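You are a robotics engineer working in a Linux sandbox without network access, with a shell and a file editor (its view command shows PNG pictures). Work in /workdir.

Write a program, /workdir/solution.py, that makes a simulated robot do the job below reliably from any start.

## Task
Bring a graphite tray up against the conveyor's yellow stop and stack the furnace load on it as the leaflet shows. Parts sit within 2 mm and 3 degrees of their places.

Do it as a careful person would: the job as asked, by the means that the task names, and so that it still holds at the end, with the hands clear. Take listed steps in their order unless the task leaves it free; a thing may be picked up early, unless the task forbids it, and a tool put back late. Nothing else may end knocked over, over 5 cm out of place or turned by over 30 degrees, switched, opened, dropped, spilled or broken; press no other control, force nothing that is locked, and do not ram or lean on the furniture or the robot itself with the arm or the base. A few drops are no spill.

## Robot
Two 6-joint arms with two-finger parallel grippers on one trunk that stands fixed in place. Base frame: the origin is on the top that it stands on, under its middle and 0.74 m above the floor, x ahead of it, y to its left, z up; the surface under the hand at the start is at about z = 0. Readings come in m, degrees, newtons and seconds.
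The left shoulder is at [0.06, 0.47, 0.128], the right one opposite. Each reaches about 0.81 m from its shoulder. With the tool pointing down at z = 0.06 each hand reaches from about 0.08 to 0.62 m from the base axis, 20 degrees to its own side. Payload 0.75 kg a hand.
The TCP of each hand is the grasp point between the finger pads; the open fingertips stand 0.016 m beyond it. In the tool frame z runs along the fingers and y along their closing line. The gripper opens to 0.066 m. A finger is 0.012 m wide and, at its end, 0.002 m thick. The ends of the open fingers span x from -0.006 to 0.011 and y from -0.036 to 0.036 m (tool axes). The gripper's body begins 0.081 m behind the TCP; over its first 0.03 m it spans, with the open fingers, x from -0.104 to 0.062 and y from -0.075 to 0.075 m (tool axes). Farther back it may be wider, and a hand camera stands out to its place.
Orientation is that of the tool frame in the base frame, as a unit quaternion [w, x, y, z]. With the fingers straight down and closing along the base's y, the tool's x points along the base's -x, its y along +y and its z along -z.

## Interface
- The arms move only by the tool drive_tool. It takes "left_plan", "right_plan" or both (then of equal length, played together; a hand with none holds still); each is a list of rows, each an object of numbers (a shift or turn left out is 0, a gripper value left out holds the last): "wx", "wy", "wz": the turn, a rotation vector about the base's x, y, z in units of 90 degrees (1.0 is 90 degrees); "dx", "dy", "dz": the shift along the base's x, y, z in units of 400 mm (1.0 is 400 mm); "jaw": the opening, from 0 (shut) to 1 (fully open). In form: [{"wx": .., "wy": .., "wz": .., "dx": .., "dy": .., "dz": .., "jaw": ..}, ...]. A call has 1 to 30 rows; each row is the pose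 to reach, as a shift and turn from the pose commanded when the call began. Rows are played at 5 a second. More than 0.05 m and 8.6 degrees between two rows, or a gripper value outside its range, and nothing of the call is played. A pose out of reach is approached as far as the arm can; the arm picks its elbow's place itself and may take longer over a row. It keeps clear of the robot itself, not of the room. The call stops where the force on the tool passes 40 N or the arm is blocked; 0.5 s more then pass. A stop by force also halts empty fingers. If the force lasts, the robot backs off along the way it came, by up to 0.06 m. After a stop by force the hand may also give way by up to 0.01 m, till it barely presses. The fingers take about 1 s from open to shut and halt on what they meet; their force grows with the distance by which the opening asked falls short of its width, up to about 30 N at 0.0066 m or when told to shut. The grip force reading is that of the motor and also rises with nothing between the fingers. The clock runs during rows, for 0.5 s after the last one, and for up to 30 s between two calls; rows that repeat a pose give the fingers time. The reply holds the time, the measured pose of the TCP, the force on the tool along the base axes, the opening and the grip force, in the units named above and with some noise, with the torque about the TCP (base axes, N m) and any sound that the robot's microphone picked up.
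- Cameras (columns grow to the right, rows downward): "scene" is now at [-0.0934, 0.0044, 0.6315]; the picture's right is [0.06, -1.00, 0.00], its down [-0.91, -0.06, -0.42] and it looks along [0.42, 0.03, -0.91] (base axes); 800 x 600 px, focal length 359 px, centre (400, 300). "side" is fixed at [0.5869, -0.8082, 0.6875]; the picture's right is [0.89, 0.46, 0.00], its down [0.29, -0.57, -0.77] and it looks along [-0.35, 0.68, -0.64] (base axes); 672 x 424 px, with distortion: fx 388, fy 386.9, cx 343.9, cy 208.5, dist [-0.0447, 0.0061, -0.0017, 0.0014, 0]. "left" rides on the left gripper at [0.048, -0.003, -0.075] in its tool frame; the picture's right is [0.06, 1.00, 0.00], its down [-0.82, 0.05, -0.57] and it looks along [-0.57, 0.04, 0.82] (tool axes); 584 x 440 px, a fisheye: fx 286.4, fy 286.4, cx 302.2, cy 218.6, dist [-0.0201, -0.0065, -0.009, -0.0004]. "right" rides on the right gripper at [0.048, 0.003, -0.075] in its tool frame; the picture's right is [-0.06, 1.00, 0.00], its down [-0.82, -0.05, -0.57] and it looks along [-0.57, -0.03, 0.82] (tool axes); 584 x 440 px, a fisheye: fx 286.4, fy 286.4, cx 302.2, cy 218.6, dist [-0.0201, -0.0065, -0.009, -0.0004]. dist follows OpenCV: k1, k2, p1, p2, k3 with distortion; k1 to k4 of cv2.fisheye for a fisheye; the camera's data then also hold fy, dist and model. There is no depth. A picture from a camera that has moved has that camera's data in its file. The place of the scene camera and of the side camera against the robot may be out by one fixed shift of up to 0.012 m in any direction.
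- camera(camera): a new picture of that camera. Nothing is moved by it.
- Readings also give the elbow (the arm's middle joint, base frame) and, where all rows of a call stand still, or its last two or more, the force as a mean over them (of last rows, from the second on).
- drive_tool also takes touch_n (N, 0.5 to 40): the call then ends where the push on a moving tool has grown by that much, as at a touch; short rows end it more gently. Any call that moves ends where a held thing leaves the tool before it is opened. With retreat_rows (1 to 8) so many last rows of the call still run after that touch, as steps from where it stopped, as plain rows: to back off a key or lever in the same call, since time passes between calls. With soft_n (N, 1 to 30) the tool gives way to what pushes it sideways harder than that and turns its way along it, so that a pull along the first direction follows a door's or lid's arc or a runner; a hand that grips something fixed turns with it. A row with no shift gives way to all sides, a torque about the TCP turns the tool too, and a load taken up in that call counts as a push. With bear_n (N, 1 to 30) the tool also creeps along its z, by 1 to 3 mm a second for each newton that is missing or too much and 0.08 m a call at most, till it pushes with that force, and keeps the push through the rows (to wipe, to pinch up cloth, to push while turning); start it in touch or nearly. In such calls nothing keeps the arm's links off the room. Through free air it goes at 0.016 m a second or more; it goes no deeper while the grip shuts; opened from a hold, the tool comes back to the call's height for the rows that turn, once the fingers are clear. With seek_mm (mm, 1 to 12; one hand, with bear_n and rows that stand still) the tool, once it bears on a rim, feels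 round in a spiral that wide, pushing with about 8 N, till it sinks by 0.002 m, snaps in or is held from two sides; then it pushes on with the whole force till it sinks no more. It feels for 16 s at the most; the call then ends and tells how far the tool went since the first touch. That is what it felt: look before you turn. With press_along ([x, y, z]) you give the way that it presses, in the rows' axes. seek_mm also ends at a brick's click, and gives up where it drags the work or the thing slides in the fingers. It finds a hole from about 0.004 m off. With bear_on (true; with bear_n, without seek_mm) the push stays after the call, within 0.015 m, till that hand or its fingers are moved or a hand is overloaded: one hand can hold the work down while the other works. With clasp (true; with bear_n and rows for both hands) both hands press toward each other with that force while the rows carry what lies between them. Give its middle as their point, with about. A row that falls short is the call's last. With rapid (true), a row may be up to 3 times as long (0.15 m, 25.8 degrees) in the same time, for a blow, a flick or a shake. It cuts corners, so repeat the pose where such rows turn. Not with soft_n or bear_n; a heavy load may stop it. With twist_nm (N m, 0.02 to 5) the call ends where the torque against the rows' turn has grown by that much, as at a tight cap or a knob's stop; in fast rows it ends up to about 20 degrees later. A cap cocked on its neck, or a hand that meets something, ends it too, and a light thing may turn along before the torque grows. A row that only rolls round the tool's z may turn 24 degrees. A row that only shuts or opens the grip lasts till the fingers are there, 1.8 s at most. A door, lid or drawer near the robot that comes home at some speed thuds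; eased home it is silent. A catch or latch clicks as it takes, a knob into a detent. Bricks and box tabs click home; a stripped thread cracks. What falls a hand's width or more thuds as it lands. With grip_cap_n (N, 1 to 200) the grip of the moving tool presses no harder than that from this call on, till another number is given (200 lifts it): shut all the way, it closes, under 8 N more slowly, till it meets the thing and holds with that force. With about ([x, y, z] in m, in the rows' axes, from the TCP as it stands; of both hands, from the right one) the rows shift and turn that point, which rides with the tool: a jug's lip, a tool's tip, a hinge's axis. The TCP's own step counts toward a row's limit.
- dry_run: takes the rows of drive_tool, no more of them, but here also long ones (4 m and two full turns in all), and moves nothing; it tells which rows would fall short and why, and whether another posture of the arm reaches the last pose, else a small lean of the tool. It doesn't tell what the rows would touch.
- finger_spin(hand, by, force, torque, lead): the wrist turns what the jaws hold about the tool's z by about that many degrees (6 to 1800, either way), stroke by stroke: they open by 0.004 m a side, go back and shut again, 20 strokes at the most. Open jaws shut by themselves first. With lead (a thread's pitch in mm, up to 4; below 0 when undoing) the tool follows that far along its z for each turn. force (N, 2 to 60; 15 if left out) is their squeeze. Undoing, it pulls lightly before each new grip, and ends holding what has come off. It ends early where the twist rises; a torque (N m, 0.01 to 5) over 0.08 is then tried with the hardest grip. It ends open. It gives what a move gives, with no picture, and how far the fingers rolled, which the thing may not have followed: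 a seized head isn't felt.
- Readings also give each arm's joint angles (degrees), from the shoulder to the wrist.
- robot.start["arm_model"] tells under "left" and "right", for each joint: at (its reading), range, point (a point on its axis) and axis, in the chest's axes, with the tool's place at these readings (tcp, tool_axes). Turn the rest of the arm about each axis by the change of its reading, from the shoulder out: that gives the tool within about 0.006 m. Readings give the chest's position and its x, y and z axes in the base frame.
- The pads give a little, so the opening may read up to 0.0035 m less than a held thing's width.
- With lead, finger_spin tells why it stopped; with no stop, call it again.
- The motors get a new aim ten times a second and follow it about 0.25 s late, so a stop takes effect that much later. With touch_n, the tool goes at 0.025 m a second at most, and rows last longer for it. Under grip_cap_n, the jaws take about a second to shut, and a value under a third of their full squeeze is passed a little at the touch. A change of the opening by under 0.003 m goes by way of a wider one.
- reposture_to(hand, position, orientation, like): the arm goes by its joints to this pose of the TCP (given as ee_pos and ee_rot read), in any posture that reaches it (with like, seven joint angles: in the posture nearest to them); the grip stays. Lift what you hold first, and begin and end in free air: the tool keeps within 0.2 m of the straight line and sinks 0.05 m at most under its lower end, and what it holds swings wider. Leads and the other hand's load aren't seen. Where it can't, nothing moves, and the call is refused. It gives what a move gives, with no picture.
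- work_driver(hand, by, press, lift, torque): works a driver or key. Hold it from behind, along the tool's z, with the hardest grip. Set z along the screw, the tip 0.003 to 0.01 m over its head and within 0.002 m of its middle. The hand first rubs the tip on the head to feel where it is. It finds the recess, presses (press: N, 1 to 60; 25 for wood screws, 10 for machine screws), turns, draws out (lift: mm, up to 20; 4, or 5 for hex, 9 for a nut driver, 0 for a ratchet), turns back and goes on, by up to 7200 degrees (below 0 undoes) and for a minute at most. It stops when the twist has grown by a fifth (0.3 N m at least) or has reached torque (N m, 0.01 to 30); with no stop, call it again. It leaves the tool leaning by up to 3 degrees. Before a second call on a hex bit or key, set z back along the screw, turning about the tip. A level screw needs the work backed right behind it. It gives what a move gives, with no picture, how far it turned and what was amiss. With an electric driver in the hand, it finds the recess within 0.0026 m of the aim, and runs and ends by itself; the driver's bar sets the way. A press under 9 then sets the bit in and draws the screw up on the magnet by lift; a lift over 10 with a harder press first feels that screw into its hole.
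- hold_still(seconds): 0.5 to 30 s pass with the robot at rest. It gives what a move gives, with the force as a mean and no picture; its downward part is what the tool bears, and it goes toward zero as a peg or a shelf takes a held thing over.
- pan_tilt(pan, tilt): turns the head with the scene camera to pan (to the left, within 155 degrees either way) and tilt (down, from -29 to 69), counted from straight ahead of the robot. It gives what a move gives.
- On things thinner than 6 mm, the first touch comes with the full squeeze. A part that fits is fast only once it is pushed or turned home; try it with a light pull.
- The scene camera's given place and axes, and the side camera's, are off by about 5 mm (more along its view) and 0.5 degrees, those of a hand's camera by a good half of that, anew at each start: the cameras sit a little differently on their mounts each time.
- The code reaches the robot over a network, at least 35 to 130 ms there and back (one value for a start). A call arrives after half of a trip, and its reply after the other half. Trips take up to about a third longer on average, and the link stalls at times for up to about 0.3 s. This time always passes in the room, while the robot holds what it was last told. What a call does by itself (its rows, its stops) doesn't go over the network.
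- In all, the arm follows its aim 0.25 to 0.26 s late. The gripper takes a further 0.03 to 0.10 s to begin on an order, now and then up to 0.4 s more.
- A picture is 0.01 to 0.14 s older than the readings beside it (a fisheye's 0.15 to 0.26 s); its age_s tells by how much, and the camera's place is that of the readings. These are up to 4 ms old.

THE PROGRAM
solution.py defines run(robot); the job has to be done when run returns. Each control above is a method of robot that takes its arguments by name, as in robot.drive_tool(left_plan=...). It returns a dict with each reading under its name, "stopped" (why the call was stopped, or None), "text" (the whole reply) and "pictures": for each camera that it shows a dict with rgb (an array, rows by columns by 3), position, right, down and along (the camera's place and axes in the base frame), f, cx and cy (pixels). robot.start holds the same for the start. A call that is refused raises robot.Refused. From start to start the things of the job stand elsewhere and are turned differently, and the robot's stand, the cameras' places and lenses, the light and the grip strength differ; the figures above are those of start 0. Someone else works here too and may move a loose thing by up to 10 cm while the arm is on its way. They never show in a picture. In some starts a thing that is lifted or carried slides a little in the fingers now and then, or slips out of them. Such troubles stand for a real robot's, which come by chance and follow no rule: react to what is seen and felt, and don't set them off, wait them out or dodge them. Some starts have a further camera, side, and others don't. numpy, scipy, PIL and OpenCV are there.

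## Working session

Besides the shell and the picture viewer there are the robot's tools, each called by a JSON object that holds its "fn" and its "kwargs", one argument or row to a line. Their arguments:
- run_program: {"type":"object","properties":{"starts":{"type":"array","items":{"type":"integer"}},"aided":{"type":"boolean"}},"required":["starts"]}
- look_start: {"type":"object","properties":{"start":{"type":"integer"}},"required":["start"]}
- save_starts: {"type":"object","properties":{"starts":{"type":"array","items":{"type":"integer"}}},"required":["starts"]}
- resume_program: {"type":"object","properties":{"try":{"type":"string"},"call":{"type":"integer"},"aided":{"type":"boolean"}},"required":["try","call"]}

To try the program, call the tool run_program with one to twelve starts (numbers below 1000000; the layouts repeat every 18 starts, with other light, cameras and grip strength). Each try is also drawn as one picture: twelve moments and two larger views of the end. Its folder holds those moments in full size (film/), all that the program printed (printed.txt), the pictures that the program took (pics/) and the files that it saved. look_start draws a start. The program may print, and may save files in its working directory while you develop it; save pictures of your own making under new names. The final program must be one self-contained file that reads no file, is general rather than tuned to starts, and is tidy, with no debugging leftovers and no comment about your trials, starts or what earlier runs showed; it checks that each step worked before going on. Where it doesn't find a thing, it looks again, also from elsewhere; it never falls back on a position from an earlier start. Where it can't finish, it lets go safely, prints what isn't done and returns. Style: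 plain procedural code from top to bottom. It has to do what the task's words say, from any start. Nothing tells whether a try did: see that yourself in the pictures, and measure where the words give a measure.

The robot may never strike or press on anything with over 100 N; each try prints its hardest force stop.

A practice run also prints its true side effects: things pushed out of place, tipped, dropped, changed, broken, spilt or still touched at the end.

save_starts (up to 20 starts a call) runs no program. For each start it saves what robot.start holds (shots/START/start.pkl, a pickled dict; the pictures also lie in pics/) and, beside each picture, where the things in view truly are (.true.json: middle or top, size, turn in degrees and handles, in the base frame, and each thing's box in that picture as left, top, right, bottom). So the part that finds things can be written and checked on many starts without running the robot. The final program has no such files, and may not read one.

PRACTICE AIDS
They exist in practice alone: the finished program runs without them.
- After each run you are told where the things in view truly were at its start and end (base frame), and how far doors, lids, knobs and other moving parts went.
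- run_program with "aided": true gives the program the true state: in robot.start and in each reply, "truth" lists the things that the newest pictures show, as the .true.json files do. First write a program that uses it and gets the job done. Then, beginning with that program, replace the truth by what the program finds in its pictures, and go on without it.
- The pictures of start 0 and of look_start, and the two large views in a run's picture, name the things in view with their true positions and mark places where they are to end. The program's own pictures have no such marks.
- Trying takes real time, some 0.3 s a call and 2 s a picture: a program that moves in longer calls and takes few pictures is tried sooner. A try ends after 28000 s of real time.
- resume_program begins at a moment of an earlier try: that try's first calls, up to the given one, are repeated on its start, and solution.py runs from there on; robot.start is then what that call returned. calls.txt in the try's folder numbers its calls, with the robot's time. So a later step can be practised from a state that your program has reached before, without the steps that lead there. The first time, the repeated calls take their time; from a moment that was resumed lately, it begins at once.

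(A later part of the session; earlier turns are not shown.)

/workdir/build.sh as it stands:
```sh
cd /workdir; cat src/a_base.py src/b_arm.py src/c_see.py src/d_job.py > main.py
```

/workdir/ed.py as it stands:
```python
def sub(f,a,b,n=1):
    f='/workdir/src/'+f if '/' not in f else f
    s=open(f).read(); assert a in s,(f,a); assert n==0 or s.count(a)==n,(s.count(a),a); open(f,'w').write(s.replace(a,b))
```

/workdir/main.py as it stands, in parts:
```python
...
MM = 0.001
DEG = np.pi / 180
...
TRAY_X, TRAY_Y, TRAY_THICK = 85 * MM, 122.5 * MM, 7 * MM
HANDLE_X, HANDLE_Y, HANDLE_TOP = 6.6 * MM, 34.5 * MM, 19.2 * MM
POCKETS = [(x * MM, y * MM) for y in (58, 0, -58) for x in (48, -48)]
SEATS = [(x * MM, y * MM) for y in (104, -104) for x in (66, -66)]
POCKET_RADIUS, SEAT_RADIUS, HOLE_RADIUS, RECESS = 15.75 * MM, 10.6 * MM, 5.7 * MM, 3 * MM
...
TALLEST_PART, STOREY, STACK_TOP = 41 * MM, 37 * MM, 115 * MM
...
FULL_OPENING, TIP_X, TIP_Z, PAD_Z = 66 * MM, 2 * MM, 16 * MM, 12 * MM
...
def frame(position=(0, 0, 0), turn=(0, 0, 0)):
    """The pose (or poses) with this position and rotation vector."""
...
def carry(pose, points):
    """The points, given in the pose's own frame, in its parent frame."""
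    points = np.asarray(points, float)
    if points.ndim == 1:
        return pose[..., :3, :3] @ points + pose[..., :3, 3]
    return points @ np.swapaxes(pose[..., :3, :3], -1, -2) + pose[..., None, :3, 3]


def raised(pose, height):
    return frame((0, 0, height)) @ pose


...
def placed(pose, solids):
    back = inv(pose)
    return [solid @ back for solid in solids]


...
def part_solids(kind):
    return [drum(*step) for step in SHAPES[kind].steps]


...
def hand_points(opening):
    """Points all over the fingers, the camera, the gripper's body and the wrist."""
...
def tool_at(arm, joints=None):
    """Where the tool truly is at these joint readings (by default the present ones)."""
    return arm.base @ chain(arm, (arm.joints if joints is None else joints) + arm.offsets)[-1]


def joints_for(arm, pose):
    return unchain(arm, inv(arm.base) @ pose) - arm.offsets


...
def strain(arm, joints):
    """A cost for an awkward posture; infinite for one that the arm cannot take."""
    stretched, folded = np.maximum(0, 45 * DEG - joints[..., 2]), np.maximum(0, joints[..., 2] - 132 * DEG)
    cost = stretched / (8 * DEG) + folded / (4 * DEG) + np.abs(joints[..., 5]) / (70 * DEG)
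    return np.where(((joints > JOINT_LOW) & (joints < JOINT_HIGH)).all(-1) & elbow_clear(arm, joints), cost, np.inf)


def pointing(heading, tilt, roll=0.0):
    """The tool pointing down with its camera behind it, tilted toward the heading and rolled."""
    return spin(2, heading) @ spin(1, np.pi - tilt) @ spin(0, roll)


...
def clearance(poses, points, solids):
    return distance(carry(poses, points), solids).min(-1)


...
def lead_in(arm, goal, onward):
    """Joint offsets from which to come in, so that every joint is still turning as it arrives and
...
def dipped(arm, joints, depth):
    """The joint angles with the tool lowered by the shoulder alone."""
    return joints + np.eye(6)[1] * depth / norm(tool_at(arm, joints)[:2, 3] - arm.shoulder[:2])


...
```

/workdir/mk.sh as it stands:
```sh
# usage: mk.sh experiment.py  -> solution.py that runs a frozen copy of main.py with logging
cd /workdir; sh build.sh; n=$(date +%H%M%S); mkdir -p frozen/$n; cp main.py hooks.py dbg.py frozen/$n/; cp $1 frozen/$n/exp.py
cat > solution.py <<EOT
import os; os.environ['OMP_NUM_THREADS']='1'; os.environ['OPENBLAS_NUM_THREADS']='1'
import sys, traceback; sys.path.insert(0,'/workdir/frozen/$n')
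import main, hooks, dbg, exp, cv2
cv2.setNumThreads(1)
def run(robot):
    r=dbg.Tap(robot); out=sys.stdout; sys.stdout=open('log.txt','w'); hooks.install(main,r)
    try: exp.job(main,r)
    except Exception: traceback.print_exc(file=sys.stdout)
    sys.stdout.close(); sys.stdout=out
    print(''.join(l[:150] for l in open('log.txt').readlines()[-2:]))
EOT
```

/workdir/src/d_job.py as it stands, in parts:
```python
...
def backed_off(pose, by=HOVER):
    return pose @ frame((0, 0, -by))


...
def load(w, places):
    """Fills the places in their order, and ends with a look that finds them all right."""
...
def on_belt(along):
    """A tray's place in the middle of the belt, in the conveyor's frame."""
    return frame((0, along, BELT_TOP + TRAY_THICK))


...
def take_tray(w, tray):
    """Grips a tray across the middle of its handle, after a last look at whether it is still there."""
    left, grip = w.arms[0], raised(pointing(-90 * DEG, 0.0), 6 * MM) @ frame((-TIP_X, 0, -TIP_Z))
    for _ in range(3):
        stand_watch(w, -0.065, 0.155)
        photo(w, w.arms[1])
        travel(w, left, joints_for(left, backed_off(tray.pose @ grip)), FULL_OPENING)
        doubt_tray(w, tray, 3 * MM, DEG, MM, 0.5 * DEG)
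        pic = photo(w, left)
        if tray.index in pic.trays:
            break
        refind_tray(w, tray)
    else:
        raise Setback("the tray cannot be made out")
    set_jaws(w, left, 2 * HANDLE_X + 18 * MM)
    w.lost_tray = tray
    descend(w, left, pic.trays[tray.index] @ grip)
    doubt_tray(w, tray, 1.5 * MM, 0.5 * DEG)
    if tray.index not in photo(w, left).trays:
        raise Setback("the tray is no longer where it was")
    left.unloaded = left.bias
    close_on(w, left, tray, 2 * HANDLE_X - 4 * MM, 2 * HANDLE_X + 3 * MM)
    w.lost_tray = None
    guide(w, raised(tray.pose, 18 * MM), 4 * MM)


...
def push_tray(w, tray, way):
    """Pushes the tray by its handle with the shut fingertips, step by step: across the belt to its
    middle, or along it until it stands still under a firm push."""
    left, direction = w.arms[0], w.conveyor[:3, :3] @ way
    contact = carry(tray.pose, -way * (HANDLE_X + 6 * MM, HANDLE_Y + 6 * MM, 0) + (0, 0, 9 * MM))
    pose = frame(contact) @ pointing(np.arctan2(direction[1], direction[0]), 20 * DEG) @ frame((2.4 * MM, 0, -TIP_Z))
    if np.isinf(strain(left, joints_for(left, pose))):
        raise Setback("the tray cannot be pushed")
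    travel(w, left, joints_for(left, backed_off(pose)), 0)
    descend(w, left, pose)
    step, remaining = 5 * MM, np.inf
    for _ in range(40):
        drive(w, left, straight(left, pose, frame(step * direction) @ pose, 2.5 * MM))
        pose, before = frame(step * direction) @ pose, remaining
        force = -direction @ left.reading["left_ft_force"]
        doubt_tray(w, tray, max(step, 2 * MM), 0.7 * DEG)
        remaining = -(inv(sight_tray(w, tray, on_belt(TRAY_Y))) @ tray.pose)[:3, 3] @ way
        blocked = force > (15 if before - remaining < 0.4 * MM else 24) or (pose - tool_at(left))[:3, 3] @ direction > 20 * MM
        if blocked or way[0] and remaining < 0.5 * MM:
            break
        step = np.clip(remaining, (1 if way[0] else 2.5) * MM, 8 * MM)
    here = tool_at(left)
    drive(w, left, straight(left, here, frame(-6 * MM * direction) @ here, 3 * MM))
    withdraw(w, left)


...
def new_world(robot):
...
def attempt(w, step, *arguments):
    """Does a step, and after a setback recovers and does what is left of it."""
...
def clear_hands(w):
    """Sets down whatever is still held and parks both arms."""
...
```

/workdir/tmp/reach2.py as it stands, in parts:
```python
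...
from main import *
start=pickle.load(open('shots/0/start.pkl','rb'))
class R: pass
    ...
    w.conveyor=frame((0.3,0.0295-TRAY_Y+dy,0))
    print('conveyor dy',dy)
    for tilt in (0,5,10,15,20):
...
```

```bash
cd /workdir; cat > tmp/e13.py <<'E'
import sys; sys.path.insert(0,'/workdir')
from ed import sub
sub('d_job.py','''    """Grips a tray across the middle of its handle, after a last look at whether it is still there."""
    left, grip = w.arms[0], raised(pointing(-90 * DEG, 0.0), 6 * MM) @ frame((-TIP_X, 0, -TIP_Z))
''','''    """Grips a tray across the middle of its handle, after a last look at whether it is still there.
    The fingers slant toward the stop, which lengthens the arm's reach."""
    left, grip = w.arms[0], raised(pointing(-90 * DEG, 10 * DEG), 10 * MM) @ frame((-TIP_X, 0, -PAD_Z))
''')
sub('d_job.py','''    pose = frame(contact) @ pointing(np.arctan2(direction[1], direction[0]), 20 * DEG) @ frame((2.4 * MM, 0, -TIP_Z))
''','''    slant = frame(contact, -20 * DEG * abs(way[0]) * w.conveyor[:3, 0])
    pose = slant @ pointing(np.arctan2(direction[1], direction[0]), 20 * DEG) @ frame((2.4 * MM, 0, -TIP_Z))
''')
E
python3 tmp/e13.py; sh build.sh; cat > tmp/reach3.py <<'E'
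import pickle, numpy as np, sys
sys.path.insert(0,'/workdir')
import main as M
from main import *
start=pickle.load(open('shots/0/start.pkl','rb'))
class R: pass
r=R(); r.start=start
w=M.new_world(r); left=w.arms[0]; right=w.arms[1]
np.set_printoptions(suppress=True,linewidth=200,precision=1)
for dy in (-0.05,0,0.05):
    w.conveyor=frame((0.3,0.0295-TRAY_Y+dy,0))
    print('conveyor dy',dy)
    for tilt in (0,10):
        grip=raised(pointing(-90*DEG,tilt*DEG),10*MM)@frame((-TIP_X,0,-PAD_Z))
        T=raised(w.conveyor@on_belt(TRAY_Y),STOREY)
        goal=dipped(left,joints_for(left,T@grip),-12*MM)
        lead,_=lead_in(left,goal,(0,0,0))
        print(' tilt',tilt,'lead',np.degrees(lead))
        for sh in (1,0.5,0):
            P=tool_at(left,goal+sh*lead)@inv(grip)
            c=np.c_[SEATS,np.zeros(4)]
            print('    ',sh,((carry(P,c)-carry(T,c))*1e3).round(1).tolist())
    for way in ((1,0,0),(-1,0,0),(0,-1,0)):
        way=np.array(way); tray=w.conveyor@on_belt(TRAY_Y+0.004)
        contact = carry(tray, -way * (HANDLE_X + 6 * MM, HANDLE_Y + 6 * MM, 0) + (0, 0, 9 * MM))
        pose = frame(contact, -20 * DEG * abs(way[0]) * w.conveyor[:3, 0]) @ pointing(np.arctan2(way[1], way[0]), 20 * DEG) @ frame((2.4 * MM, 0, -TIP_Z))
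        sol=sum([placed(tray@frame(xy+(-RECESS,)),part_solids('post')) for xy in SEATS]+[placed(tray@frame(xy+(-RECESS,)),part_solids('ring')) for xy in POCKETS],[])
        arm=left
        print('  push',way,arm.name,[(np.degrees(joints_for(arm,p)).round().astype(int),round(float(strain(arm,joints_for(arm,p))),1)) for p in (pose,backed_off(pose))].__repr__().replace('array',''),'room',clearance(pose,hand_points(0),sol)*1e3)
E
python3 tmp/reach3.py; cat expfull.py
```

```text
conveyor dy -0.05
 tilt 0 lead [-1.  -1.4 -1.8  1.5  1.8  1.5]
     1 [[1.2, -4.9, 34.7], [1.4, 0.5, 28.9], [-7.6, -4.6, 40.8], [-7.4, 0.8, 34.9]]
     0.5 [[0.9, -2.9, 22.6], [0.9, -0.1, 19.0], [-3.6, -2.8, 27.7], [-3.5, -0.0, 24.2]]
     0 [[0.3, -0.6, 10.6], [0.3, -0.7, 9.3], [0.3, -0.6, 14.6], [0.3, -0.6, 13.4]]
 tilt 10 lead [ 1.  -1.4 -1.8 -1.5  1.8 -1.5]
     1 [[-0.3, 2.5, 29.2], [-0.2, -3.0, 30.2], [8.5, 3.0, 40.3], [8.6, -2.5, 41.3]]
     0.5 [[0.1, 0.9, 19.9], [0.1, -1.9, 19.7], [4.5, 1.1, 27.5], [4.5, -1.7, 27.3]]
     0 [[0.3, -0.6, 10.7], [0.3, -0.6, 9.3], [0.3, -0.6, 14.7], [0.3, -0.6, 13.4]]
  push [1 0 0] left [(([-70, -56,  81,  19,  41, -85]), 1.2), (([-72, -62,  83,  18,  46, -85]), 1.2)] room 7.1808996
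  push [-1  0  0] left [(([-52, -39,  52, -29,  76, 139]), 2.0), (([-49, -41,  47, -28,  83, 137]), 2.0)] room 7.1808996
  push [ 0 -1  0] left [(([-57, -57,  81, -14,  50,  40]), 0.6), (([-56, -63,  80, -13,  57,  40]), 0.6)] room 20.249992
conveyor dy 0
 tilt 0 lead [ 1.  -1.4 -1.8 -1.5  1.8 -1.5]
     1 [[-1.3, 2.5, 27.9], [-1.2, -3.6, 28.1], [8.2, 3.0, 39.3], [8.4, -3.0, 39.5]]
     0.5 [[-0.4, 0.8, 19.2], [-0.4, -2.2, 18.5], [4.4, 1.1, 27.1], [4.4, -2.0, 26.4]]
     0 [[0.4, -0.7, 10.5], [0.4, -0.7, 9.0], [0.3, -0.6, 14.9], [0.4, -0.7, 13.4]]
 tilt 10 lead [ 1.  -1.4 -1.8 -1.5  1.8 -1.5]
     1 [[-0.5, 1.6, 28.1], [-0.4, -4.3, 28.7], [8.8, 2.1, 39.6], [8.9, -3.8, 40.1]]
     0.5 [[-0.0, 0.4, 19.4], [0.0, -2.6, 18.8], [4.7, 0.6, 27.3], [4.7, -2.4, 26.7]]
     0 [[0.4, -0.7, 10.7], [0.4, -0.7, 9.1], [0.4, -0.6, 14.9], [0.4, -0.6, 13.3]]
  push [1 0 0] left [(([-68, -63,  93,  19,  36, -84]), 1.2), (([-69, -71,  94,  18,  42, -83]), 1.2)] room 7.1808996
  push [-1  0  0] left [(([-48, -47,  66, -29,  72, 145]), 2.1), (([-45, -49,  61, -28,  80, 144]), 2.1)] room 7.1808996
  push [ 0 -1  0] left [(([-53, -64,  92, -16,  47,  46]), 0.7), (([-52, -70,  90, -15,  55,  46]), 0.7)] room 20.249992
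conveyor dy 0.05
 tilt 0 lead [ 1.  -1.4 -1.8 -1.5  1.8 -1.5]
     1 [[-1.6, 1.6, 26.8], [-1.4, -4.8, 26.5], [8.5, 2.2, 38.6], [8.6, -4.2, 38.2]]
     0.5 [[-0.5, 0.4, 18.7], [-0.5, -2.8, 17.5], [4.5, 0.6, 26.9], [4.6, -2.6, 25.8]]
     0 [[0.4, -0.7, 10.6], [0.5, -0.7, 8.8], [0.4, -0.7, 15.2], [0.4, -0.7, 13.4]]
 tilt 10 lead [ 1.  -1.4 -1.8 -1.5  1.8  1.5]
     1 [[4.9, -2.4, 27.9], [4.9, -1.8, 26.3], [3.8, -2.1, 39.7], [3.8, -1.5, 38.0]]
     0.5 [[2.7, -1.6, 19.3], [2.8, -1.4, 17.5], [2.2, -1.5, 27.4], [2.2, -1.2, 25.6]]
     0 [[0.5, -0.7, 10.7], [0.5, -0.7, 8.8], [0.4, -0.7, 15.2], [0.5, -0.7, 13.3]]
  push [1 0 0] left [(([-65, -71, 104,  19,  32, -82]), 1.2), (([-66, -79, 105,  17,  39, -80]), 1.1)] room 7.1808996
  push [-1  0  0] left [(([-44, -53,  77, -30,  70, 151]), 2.2), (([-41, -56,  73, -29,  78, 150]), 2.1)] room 7.1808996
  push [ 0 -1  0] left [(([-48, -70, 101, -18,  46,  53]), 0.8), (([-47, -77,  99, -17,  54,  52]), 0.7)] room 20.249992
def job(M,robot):
    M.MOST_SETBACKS=9
    M.run(robot)
```

```bash
cd /workdir; cat > exp6.py <<'E'
import numpy as np
def job(M,robot):
    w=M.new_world(robot)
    M.attempt(w,M.get_bearings); M.attempt(w,M.survey); M.attempt(w,M.make_room)
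    lo=M.lower_onto
    for dx in (2.2,-2.2):
        M.lower_onto=lambda w,arm,target,*a: lo(w,arm,M.frame((dx*M.MM,0,0))@target,*a)
        M.attempt(w,M.take_tray,w.lower); M.attempt(w,M.set_on_belt,w.lower); M.attempt(w,M.square_up)
    M.clear_hands(w)
E
sh mk.sh exp6.py
```

```text
(no output)
```

{"fn": "run_program", "kwargs": {
  "starts": [59,70,58],
  "aided": true
}}

```text
start 59: the program ran to its end; ended at 380 s after 191 calls; force stops 0; side effects: none; picture: runs/024_start59/film.png
truly, at the start (base frame, m): pocketed graphite tray middle [0.3, 0.065, 0.06], turned -89.0 degrees; pocketed graphite tray middle [0.3, 0.348, 0.06], turned -91.0 degrees; thick iron ring middle [0.135, -0.171, 0.007], turned -69.0 degrees; flanged iron bush middle [0.414, -0.27, 0.011], turned 44.0 degrees; thick iron ring middle [0.168, -0.284, 0.007], turned -144.0 degrees; flanged iron bush middle [0.551, -0.517, 0.011], turned 25.0 degrees; thick iron ring middle [0.133, -0.347, 0.007], turned -61.0 degrees; flanged iron bush middle [0.438, -0.382, 0.011], turned 80.0 degrees; thick iron ring middle [0.259, -0.202, 0.007], turned -161.0 degrees; flanged iron bush middle [0.433, 0.05, 0.011], turned 90.0 degrees; thick iron ring middle [0.302, -0.267, 0.007], turned 154.0 degrees; flanged iron bush middle [0.1, -0.049, 0.011], turned 160.0 degrees; thick iron ring middle [0.298, -0.388, 0.007], turned 29.0 degrees; flanged iron bush middle [0.202, -0.355, 0.011], turned 108.0 degrees; ceramic post middle [0.233, -0.536, 0.02], turned -36.0 degrees; ceramic post middle [0.308, -0.471, 0.02], turned -60.0 degrees
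truly, at the end (base frame, m): pocketed graphite tray middle [0.3, -0.02, 0.06], turned -90.0 degrees; pocketed graphite tray middle [0.3, 0.348, 0.06], turned -91.0 degrees; thick iron ring middle [0.135, -0.171, 0.007], turned -69.0 degrees; flanged iron bush middle [0.414, -0.27, 0.011], turned 44.0 degrees; thick iron ring middle [0.168, -0.284, 0.007], turned -144.0 degrees; flanged iron bush middle [0.551, -0.517, 0.011], turned 25.0 degrees; thick iron ring middle [0.133, -0.347, 0.007], turned -61.0 degrees; flanged iron bush middle [0.438, -0.382, 0.011], turned 80.0 degrees; thick iron ring middle [0.259, -0.202, 0.007], turned -161.0 degrees; flanged iron bush middle [0.125, 0.023, 0.011], turned 82.0 degrees; thick iron ring middle [0.302, -0.267, 0.007], turned 154.0 degrees; flanged iron bush middle [0.1, -0.049, 0.011], turned 160.0 degrees; thick iron ring middle [0.298, -0.388, 0.007], turned 29.0 degrees; flanged iron bush middle [0.202, -0.355, 0.011], turned 108.0 degrees; ceramic post middle [0.233, -0.536, 0.02], turned -36.0 degrees; ceramic post middle [0.308, -0.471, 0.02], turned -60.0 degrees
[190 375s] travel left [339.9 470.  220. ] q [ -1. -94.  96.   2.  85.   0.] miss [ 0.11 -0.34 -0.12 -0.05  0.19  0.03]
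[191 380s] travel right [ 339.9 -470.   220. ] q [ -1. -93.  96.   3.  87.  -2.] miss [ 0.19  0.4   0.6  -0.16 -0.05  0.5 ]

start 70: the program ran to its end; ended at 355 s after 183 calls; force stops 0; side effects: none; picture: runs/024_start70/film.png
truly, at the start (base frame, m): pocketed graphite tray middle [0.3, 0.065, 0.06], turned -89.0 degrees; pocketed graphite tray middle [0.3, 0.348, 0.06], turned -91.0 degrees; thick iron ring middle [0.257, -0.312, 0.007], turned 30.0 degrees; flanged iron bush middle [0.109, -0.122, 0.011], turned -87.0 degrees; thick iron ring middle [0.13, -0.3, 0.007], turned -17.0 degrees; flanged iron bush middle [0.421, -0.401, 0.011], turned -13.0 degrees; thick iron ring middle [0.208, -0.405, 0.007], turned -103.0 degrees; flanged iron bush middle [0.287, -0.454, 0.011], turned 63.0 degrees; thick iron ring middle [0.161, -0.202, 0.007], turned -84.0 degrees; flanged iron bush middle [0.226, -0.25, 0.011], turned 9.0 degrees; thick iron ring middle [0.359, -0.315, 0.007], turned -13.0 degrees; flanged iron bush middle [0.329, -0.234, 0.011], turned -156.0 degrees; thick iron ring middle [0.291, -0.394, 0.007], turned -162.0 degrees; flanged iron bush middle [0.436, -0.077, 0.011], turned 167.0 degrees; ceramic post middle [0.47, -0.182, 0.02], turned 72.0 degrees; ceramic post middle [0.405, -0.252, 0.02], turned -176.0 degrees
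truly, at the end (base frame, m): pocketed graphite tray middle [0.301, -0.02, 0.06], turned -90.0 degrees; pocketed graphite tray middle [0.3, 0.348, 0.06], turned -91.0 degrees; thick iron ring middle [0.257, -0.312, 0.007], turned 30.0 degrees; flanged iron bush middle [0.109, -0.122, 0.011], turned -87.0 degrees; thick iron ring middle [0.13, -0.3, 0.007], turned -17.0 degrees; flanged iron bush middle [0.421, -0.401, 0.011], turned -13.0 degrees; thick iron ring middle [0.208, -0.405, 0.007], turned -103.0 degrees; flanged iron bush middle [0.287, -0.454, 0.011], turned 63.0 degrees; thick iron ring middle [0.161, -0.202, 0.007], turned -84.0 degrees; flanged iron bush middle [0.226, -0.25, 0.011], turned 9.0 degrees; thick iron ring middle [0.359, -0.315, 0.007], turned -13.0 degrees; flanged iron bush middle [0.329, -0.234, 0.011], turned -156.0 degrees; thick iron ring middle [0.291, -0.394, 0.007], turned -162.0 degrees; flanged iron bush middle [0.478, -0.258, 0.011], turned -180.0 degrees; ceramic post middle [0.47, -0.182, 0.02], turned 72.0 degrees; ceramic post middle [0.405, -0.252, 0.02], turned -176.0 degrees
[182 350s] travel left [340.1 470.1 220. ] q [  1. -94.  96.  -1.  91.  -3.] miss [ 0.58 -0.41  0.25 -0.32 -0.12  0.44]
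[183 355s] travel right [ 340.1 -469.9  220. ] q [ -0. -94.  96.   1.  88.   2.] miss [ 0.18 -0.8   0.15  0.25  0.38  0.07]

start 58: the program ran to its end; ended at 383 s after 195 calls; force stops 0; side effects: none; picture: runs/024_start58/film.png
truly, at the start (base frame, m): pocketed graphite tray middle [0.3, 0.165, 0.06], turned -89.0 degrees; pocketed graphite tray middle [0.3, 0.448, 0.06], turned -91.0 degrees; thick iron ring middle [0.226, -0.187, 0.007], turned 127.0 degrees; flanged iron bush middle [0.408, -0.176, 0.011], turned -10.0 degrees; thick iron ring middle [0.106, -0.076, 0.007], turned -85.0 degrees; flanged iron bush middle [0.429, -0.242, 0.011], turned 94.0 degrees; thick iron ring middle [0.109, -0.269, 0.007], turned 20.0 degrees; flanged iron bush middle [0.322, -0.391, 0.011], turned 65.0 degrees; thick iron ring middle [0.327, -0.088, 0.007], turned 112.0 degrees; flanged iron bush middle [0.484, -0.035, 0.011], turned 13.0 degrees; thick iron ring middle [0.347, -0.21, 0.007], turned -175.0 degrees; flanged iron bush middle [0.324, -0.445, 0.011], turned -178.0 degrees; thick iron ring middle [0.283, -0.158, 0.007], turned 35.0 degrees; flanged iron bush middle [0.479, -0.098, 0.011], turned -55.0 degrees; ceramic post middle [0.478, -0.409, 0.02], turned 112.0 degrees; ceramic post middle [0.164, 0.018, 0.02], turned -38.0 degrees
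truly, at the end (base frame, m): pocketed graphite tray middle [0.301, 0.079, 0.06], turned -90.0 degrees; pocketed graphite tray middle [0.3, 0.448, 0.06], turned -91.0 degrees; thick iron ring middle [0.226, -0.187, 0.007], turned 127.0 degrees; flanged iron bush middle [0.408, -0.176, 0.011], turned -10.0 degrees; thick iron ring middle [0.106, -0.076, 0.007], turned -85.0 degrees; flanged iron bush middle [0.429, -0.242, 0.011], turned 94.0 degrees; thick iron ring middle [0.109, -0.269, 0.007], turned 20.0 degrees; flanged iron bush middle [0.322, -0.391, 0.011], turned 65.0 degrees; thick iron ring middle [0.327, -0.088, 0.007], turned 112.0 degrees; flanged iron bush middle [0.484, -0.035, 0.011], turned 13.0 degrees; thick iron ring middle [0.347, -0.21, 0.007], turned -175.0 degrees; flanged iron bush middle [0.324, -0.445, 0.011], turned -178.0 degrees; thick iron ring middle [0.283, -0.158, 0.007], turned 35.0 degrees; flanged iron bush middle [0.479, -0.098, 0.011], turned -55.0 degrees; ceramic post middle [0.478, -0.409, 0.02], turned 112.0 degrees; ceramic post middle [0.164, 0.018, 0.02], turned -38.0 degrees
[194 378s] travel left [340.  469.8 220. ] q [ -1. -93.  95.   3.  90.   2.] miss [ 0.35 -0.22  0.21 -0.12  0.31  0.21]
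[195 383s] travel right [ 340.  -470.2  220. ] q [  1. -94.  96.  -2.  89.   7.] miss [-0.13  0.21  0.48 -0.05  0.07 -0.21]
```

```bash
cd /workdir; for s in 59 70; do echo == $s; grep "PUSH\|SIGHT\|TRAY SET\|Setback\|guided\|LOWERED tray\|CLOSED tray" runs/024_start$s/log.txt | cut -c1-175 | sed 's/  */ /g'; done; grep "TRAY SET\|Setback\|PUSH" runs/024_start58/log.txt | cut -c1-150
```

```text
== 59
[72 176s] CLOSED tray 13.8 grip [ 2.35 0. 20.51] [-0.17 -0. -0.99]
[73 178s] guided [ -0.29 3.46 -10.83] [1.12 0.96 0.14] bias [-0.1 -1.57 -0.76 0.05 0.14 -0.14]
[74 180s] guided [-1.34 0.9 -3.99] [ 0.89 0.22 -0.15] bias [ 0.05 -1.96 -0.65 -0.19 -0.19 0.01]
[75 184s] guided [-0.64 0.44 4.28] [-0.29 -0.26 0.02] bias [ 0.11 -1.52 -0.86 -0.27 -0.15 0.09]
[76 185s] guided [ 1.25 -0.32 1.77] [-0.39 -0.01 0. ] bias [-0.01 -1.41 -0.85 -0.13 -0.04 -0.07]
[82 199s] LOWERED tray [-0.15 -0.2 -0.99] lean [-0.31 -0.47] tool 9 F [-4.0, 7.5, 0.3]
[87 204s] TRAY SET [ 2.21 128.88 52.77] [-0.13 0.16 0.15] ([302, -14, 60], 0, -90.0)
[90 212s] SIGHT [ 2.43 6.66 -0.21] [-0.09 0.17 0.04] tool [338.69 469.99 221.91] F [4.5, 0.2, 1.2] ([302, -14, 60], 0, -90.0)
[90 212s] PUSH [-1. 0. 0.]
[97 230s] SIGHT [ 2.11 6.55 -0.27] [-0.1 0.16 0.21] tool [312.44 -11.68 69. ] F [7.5, -8.6, -0.8] ([302, -14, 60], 0, -90.0)
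[99 232s] SIGHT [ 2.03 6.5 -0.29] [-0.11 0.16 0.23] tool [311.15 -11.69 69.4 ] F [6.5, -8.3, -0.3] ([302, -14, 60], 0, -90.0)
[101 233s] SIGHT [ 2.01 6.49 -0.31] [-0.11 0.15 0.21] tool [311.14 -11.22 69.26] F [7.3, -7.4, -1.3] ([302, -14, 60], 0, -90.0)
[103 235s] SIGHT [ 1.77 6.51 -0.33] [-0.11 0.15 0.24] tool [310.93 -10.34 69.26] F [8.3, -7.5, -0.7] ([302, -14, 60], 0, -90.0)
[105 236s] SIGHT [ 1.24 6.52 -0.33] [-0.12 0.15 0.25] tool [310.32 -9.37 69.65] F [7.9, -9.5, -0.6] ([301, -14, 60], 0, -90.0)
[107 238s] SIGHT [ 0.61 6.6 -0.34] [-0.11 0.15 0.29] tool [309.72 -9.17 70.35] F [8.6, -8.8, -1.7] ([301, -14, 60], 0, -90.0)
[109 239s] SIGHT [ 0.08 6.61 -0.36] [-0.11 0.15 0.26] tool [308.92 -9. 70.03] F [8.9, -8.3, -1.1] ([299, -14, 60], 0, -90.0)
[112 244s] SIGHT [-1.09 6.54 -0.39] [-0.12 0.16 0.31] tool [333.56 8.35 107.07] F [1.6, -1.1, -3.5] ([299, -14, 60], 0, -90.0)
[112 244s] PUSH [ 0 -1 0]
[118 257s] SIGHT [-1.04 6.67 -0.39] [-0.11 0.16 0.21] tool [293.67 26.96 75.4 ] F [-2.6, 4.8, 0.0] ([299, -14, 60], 0, -90.0)
[120 259s] SIGHT [-0.92 3.26 -0.38] [-0.11 0.16 0.25] tool [296.1 23.03 74.78] F [-3.3, 7.0, -0.5] ([299, -17, 60], 0, -90.0)
[122 261s] SIGHT [-0.88 0.38 -0.38] [-0.11 0.16 0.13] tool [295.85 20.19 73.67] F [-3.5, 8.0, -0.2] ([299, -20, 60], 0, -90.0)
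[124 263s] SIGHT [-0.7 0.24 -0.38] [-0.11 0.16 0.03] tool [296.92 19.82 72.51] F [-4.7, 11.8, -1.0] ([299, -21, 60], 0, -90.0)
[126 264s] SIGHT [-0.69 0.26 -0.39] [-0.11 0.16 -0. ] tool [297.11 19.74 72.33] F [-5.3, 15.1, 0.9] ([299, -21, 60], 0, -90.0)
[129 269s] SIGHT [-0.79 0.46 -0.4 ] [-0.11 0.16 0.02] tool [298.45 42.36 113.17] F [0.4, -1.5, -3.5] ([299, -20, 60], 0, -90.0)
[140 292s] CLOSED tray 13.9 grip [ 2.38 0. 20.63] [-0.17 -0. -0.99]
[141 294s] guided [-0.76 3.13 -8.72] [1.13 0.84 0.04] bias [-0.08 -1.39 -0.87 0.08 -0.04 0.01]
[142 296s] guided [ 0.14 -1.35 -4.88] [ 0.29 0.02 -0.11] bias [-0.01 -1.88 -0.67 0.01 0.06 0. ]
[143 297s] guided [ 1.16 1.16 -4.99] [ 0.58 0.37 -0.06] bias [-0.16 -2.34 -0.5 0.07 -0.14 -0.18]
[144 299s] guided [-1.8 -0.07 -1.9 ] [ 0.2 -0.06 -0.15] bias [ 0.01 -2.36 -0.7 -0.04 -0.02 -0.1 ]
[148 307s] LOWERED tray [-0.61 -0.72 -1.02] lean [-0.13 0.03] tool 10 F [-2.1, 7.5, 1.8]
[153 312s] TRAY SET [ -2.51 128.6 52.58] [-0.26 0.19 -0.31] ([297, -15, 60], 0, -90.0)
[156 320s] SIGHT [-2.42 6.14 -0.45] [-0.22 0.19 -0.36] tool [338.1 471.23 223.37] F [5.2, -0.7, 2.0] ([297, -15, 60], 0, -90.0)
[156 320s] PUSH [1. 0. 0.]
[162 334s] SIGHT [-2.37 6.04 -0.45] [-0.23 0.18 -0.42] tool [276.42 -14.31 76.12] F [-3.4, 5.7, -0.4] ([297, -15, 60], 0, -90.0)
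[164 335s] SIGHT [-2.38 6.06 -0.47] [-0.23 0.18 -0.45] tool [276.27 -15.03 76.52] F [-3.0, 6.5, 1.2] ([297, -15, 60], 0, -90.0)
[166 337s] SIGHT [-2.23 6.02 -0.47] [-0.23 0.18 -0.45] tool [276.94 -15.94 75.52] F [-3.8, 5.5, 0.2] ([298, -15, 60], 0, -90.0)
[168 338s] SIGHT [-0.09 6.05 -0.48] [-0.23 0.19 -0.38] tool [278.8 -15.21 74.96] F [-4.5, 4.4, 0.4] ([300, -15, 60], 0, -90.0)
[171 343s] SIGHT [ 0.1 6.06 -0.49] [-0.23 0.18 -0.31] tool [255.71 0.41 114.41] F [2.3, -7.0, -1.5] ([300, -15, 60], 0, -90.0)
[171 343s] PUSH [ 0 -1 0]
[176 355s] SIGHT [ 0.05 6.06 -0.47] [-0.22 0.19 -0.3 ] tool [294.74 26.41 75.27] F [-3.5, 5.4, -0.4] ([300, -15, 60], 0, -90.0)
[178 357s] SIGHT [ 0.25 3.12 -0.49] [-0.22 0.19 -0.31] tool [297.47 22.6 74.25] F [-3.1, 6.6, -0.1] ([300, -18, 60], 0, -90.0)
[180 359s] SIGHT [ 0.23 0.8 -0.48] [-0.22 0.19 -0.34] tool [297.7 20.25 73.94] F [-2.8, 9.5, 0.1] ([300, -20, 60], 0, -90.0)
[182 361s] SIGHT [-0.24 0.3 -0.48] [-0.21 0.19 -0. ] tool [298.61 19.6 72.63] F [-4.6, 11.2, 0.9] ([300, -21, 60], 0, -90.0)
[184 363s] SIGHT [-0.25 0.32 -0.5 ] [-0.21 0.19 0.01] tool [298.78 19.61 72.58] F [-5.5, 13.7, 1.4] ([300, -21, 60], 0, -90.0)
[186 364s] SIGHT [-0.28 0.3 -0.51] [-0.21 0.19 0.02] tool [299.87 19.74 71.59] F [-6.4, 18.2, 2.8] ([300, -21, 60], 0, -90.0)
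[189 369s] SIGHT [-0.33 0.47 -0.51] [-0.21 0.19 0.02] tool [301.88 40.78 112.91] F [0.5, -0.3, -3.0] ([300, -20, 60], 0, -90.0)
== 70
[61 141s] CLOSED tray 13.6 grip [ 4.53 0. 22.21] [-0.17 -0. -0.99]
[62 144s] guided [ -1.76 3.98 -12.35] [ 1.52 1.02 -0.11] bias [ 0.08 -1.44 -0.79 -0.18 -0.07 -0.15]
[63 146s] guided [ 1.02 1.35 -4.63] [0.52 0.67 0.54] bias [-0.13 -1.92 -0.65 -0.01 -0.28 -0.01]
[64 149s] guided [-1.69 -0.03 2.49] [-0.42 -0.31 -0.12] bias [-0. -1.43 -1.21 -0.06 0.15 0. ]
[65 151s] guided [1.24 1.57 2.01] [-0.01 0.09 -0.07] bias [-0.17 -1.28 -1.19 0.03 -0.06 -0.21]
[69 159s] LOWERED tray [-0.3 -0.38 -0.85] lean [ 0.12 -0.26] tool 9 F [-2.5, 6.5, -0.4]
[74 164s] TRAY SET [ 1.35 129.21 52.91] [0.02 0.14 0.05] ([301, -13, 60], 0, -90.0)
[77 172s] SIGHT [ 1.44 7.43 -0.13] [ 0.05 0.15 -0.04] tool [338.61 469.59 222.11] F [5.0, -0.4, 2.1] ([301, -13, 60], 0, -90.0)
[77 172s] PUSH [-1. 0. 0.]
[84 191s] SIGHT [ 1.19 7.55 -0.16] [0.04 0.13 0.05] tool [321.6 -12.31 68.89] F [8.4, -10.2, -0.7] ([301, -13, 60], 0, -90.0)
[86 193s] SIGHT [ 1.25 7.54 -0.16] [0.04 0.13 0. ] tool [321.61 -12.1 68.69] F [8.6, -9.4, -0.9] ([301, -13, 60], 0, -90.0)
[88 195s] SIGHT [ 1.3 7.56 -0.17] [0.03 0.13 0.03] tool [321.51 -12. 69.09] F [8.7, -8.7, -0.8] ([301, -13, 60], 0, -90.0)
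[90 196s] SIGHT [ 0.74 7.58 -0.16] [0.03 0.13 0.02] tool [321.04 -10.97 69.01] F [8.0, -10.0, -0.7] ([301, -13, 60], 0, -90.0)
[92 198s] SIGHT [ 0.62 7.57 -0.16] [0.03 0.13 0.03] tool [320.94 -10.77 69.21] F [7.5, -8.1, -1.6] ([301, -13, 60], 0, -90.0)
[94 200s] SIGHT [ 0.3 7.53 -0.16] [0.03 0.14 0.05] tool [320.56 -10.46 68.93] F [9.4, -9.3, -0.8] ([300, -13, 60], 0, -90.0)
[97 205s] SIGHT [ 0.32 7.52 -0.2 ] [0.02 0.15 0.03] tool [343.77 5.57 103.9 ] F [0.0, -1.2, -3.9] ([300, -13, 60], 0, -90.0)
[97 205s] PUSH [ 0 -1 0]
[102 217s] SIGHT [ 0.29 7.59 -0.21] [0.02 0.15 0.04] tool [305.71 27.48 75.66] F [-3.3, 5.8, -0.1] ([300, -13, 60], 0, -90.0)
[104 219s] SIGHT [ 0.37 2.29 -0.2 ] [0.03 0.14 0.03] tool [307.05 21.76 74.33] F [-4.3, 7.4, -0.6] ([300, -19, 60], 0, -90.0)
[106 220s] SIGHT [ 0.39 1.34 -0.21] [ 0.03 0.14 -0. ] tool [307.53 20.85 74.03] F [-3.6, 7.5, -0.4] ([300, -20, 60], 0, -90.0)
[108 222s] SIGHT [ 0.36 0.27 -0.22] [0.03 0.14 0.05] tool [308.1 19.8 72.6] F [-5.3, 10.0, -0.7] ([300, -21, 60], 0, -90.0)
[110 224s] SIGHT [ 0.34 0.28 -0.24] [0.02 0.14 0.05] tool [308.6 19.77 72.13] F [-6.2, 14.5, 1.3] ([300, -21, 60], 0, -90.0)
[112 226s] SIGHT [ 0.34 0.28 -0.23] [0.03 0.14 0.06] tool [309.8 19.63 70.8 ] F [-7.0, 18.8, 2.1] ([300, -21, 60], 0, -90.0)
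[115 230s] SIGHT [ 0.28 0.41 -0.23] [0.03 0.14 0.06] tool [308.84 40.66 110.63] F [0.8, -0.4, -2.9] ([300, -20, 60], 0, -90.0)
[126 253s] CLOSED tray 13.8 grip [ 4.02 0. 21.32] [-0.17 -0. -0.99]
[127 255s] guided [-2.34 3.02 -9.79] [1.21 0.71 0.16] bias [-0. -1.32 -0.91 0.12 -0.04 -0.2 ]
[128 258s] guided [-0.12 0.63 -8.98] [ 1.16 0.45 -0.08] bias [ 0.02 -2.21 -0.48 0. -0.45 -0.18]
[129 259s] guided [ 1.39 0.66 -3.3 ] [0.13 0.21 0.34] bias [-0.12 -2.42 -0.55 0.08 -0.32 -0.1 ]
[130 261s] guided [-2.23 -1.26 -1.55] [-0.11 -0.24 -0.3 ] bias [ 0.12 -2.35 -0.9 -0.03 0.11 -0.09]
[137 277s] LOWERED tray [ 0.46 0.24 -0.72] lean [-0.25 0.08] tool 9 F [-2.5, 4.5, 0.6]
[142 282s] TRAY SET [ -2.21 129.41 52.82] [-0.01 0.09 -0.26] ([298, -13, 60], 0, -90.0)
[145 290s] SIGHT [-2.08 7.48 -0.23] [ 0. 0.11 -0.46] tool [339.03 470.69 222.06] F [5.5, -1.3, 2.0] ([298, -13, 60], 0, -90.0)
[145 290s] PUSH [1. 0. 0.]
[151 304s] SIGHT [-2.12 7.46 -0.25] [ 0. 0.1 -0.44] tool [287.09 -11.18 73.32] F [-3.7, 5.0, 0.5] ([298, -13, 60], 0, -90.0)
[153 306s] SIGHT [-2.14 7.43 -0.27] [-0. 0.1 -0.43] tool [286.95 -11.43 73.43] F [-3.3, 5.8, -0.4] ([298, -13, 60], 0, -90.0)
[155 308s] SIGHT [-2.06 7.44 -0.29] [ 0. 0.1 -0.45] tool [287.24 -12.49 72.32] F [-3.8, 6.1, -0.3] ([298, -13, 60], 0, -90.0)
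[157 309s] SIGHT [-2.05 7.46 -0.3 ] [ 0. 0.1 -0.45] tool [287.23 -12.99 72.22] F [-4.7, 6.0, -0.5] ([298, -13, 60], 0, -90.0)
[159 311s] SIGHT [ 0.93 7.5 -0.29] [ 0. 0.1 -0.34] tool [290.32 -13.08 72.45] F [-4.7, 6.1, -0.2] ([301, -13, 60], 0, -90.0)
[162 316s] SIGHT [ 1.03 7.53 -0.31] [ 0. 0.09 -0.33] tool [268.81 3.29 110.23] F [2.6, -6.8, -2.4] ([301, -13, 60], 0, -90.0)
[162 316s] PUSH [ 0 -1 0]
[168 330s] SIGHT [ 0.97 7.56 -0.3 ] [-0. 0.1 -0.29] tool [305.7 27.72 74.58] F [-4.0, 5.8, -0.9] ([301, -13, 60], 0, -90.0)
[170 333s] SIGHT [ 1.24 2.31 -0.31] [-0. 0.1 -0.3] tool [308.16 21.61 74.68] F [-4.1, 8.3, -0.6] ([301, -19, 60], 0, -90.0)
[172 335s] SIGHT [ 1.28 0.89 -0.3 ] [-0. 0.1 -0.27] tool [308.42 20.09 74.38] F [-4.0, 8.3, -1.5] ([301, -20, 60], 0, -90.0)
[174 336s] SIGHT [ 0.77 0.26 -0.28] [-0. 0.1 0.04] tool [310.11 19.64 72.86] F [-4.4, 10.6, -0.3] ([301, -21, 60], 0, -90.0)
[176 338s] SIGHT [ 0.73 0.3 -0.29] [-0. 0.1 0.09] tool [310.69 19.51 72.36] F [-4.9, 12.7, 0.5] ([301, -21, 60], 0, -90.0)
[178 340s] SIGHT [ 0.76 0.31 -0.29] [-0. 0.1 0.07] tool [311. 19.49 71.67] F [-7.5, 17.9, 0.3] ([301, -21, 60], 0, -90.0)
[181 345s] SIGHT [ 0.78 0.39 -0.27] [0. 0.1 0.05] tool [311.86 41.05 108.83] F [0.1, -1.0, -4.0] ([301, -20, 60], 0, -90.0)
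[72 180s] TRAY SET [  1.77 128.22  52.67] [-0.1   0.15  0.19] ([302, 85, 60], 0, -90.0)
[75 187s] PUSH [-1.  0.  0.]
[92 214s] PUSH [ 0 -1  0]
[135 282s] TRAY SET [ -2.06 129.43  52.58] [-0.14  0.14  0.09] ([298, 86, 60], 0, -90.0)
[138 289s] PUSH [1. 0. 0.]
[156 316s] PUSH [-1.  0.  0.]
[173 343s] PUSH [ 0 -1  0]
```

```bash
cd /workdir; sh mk.sh expfull.py
```

```text
(no output)
```

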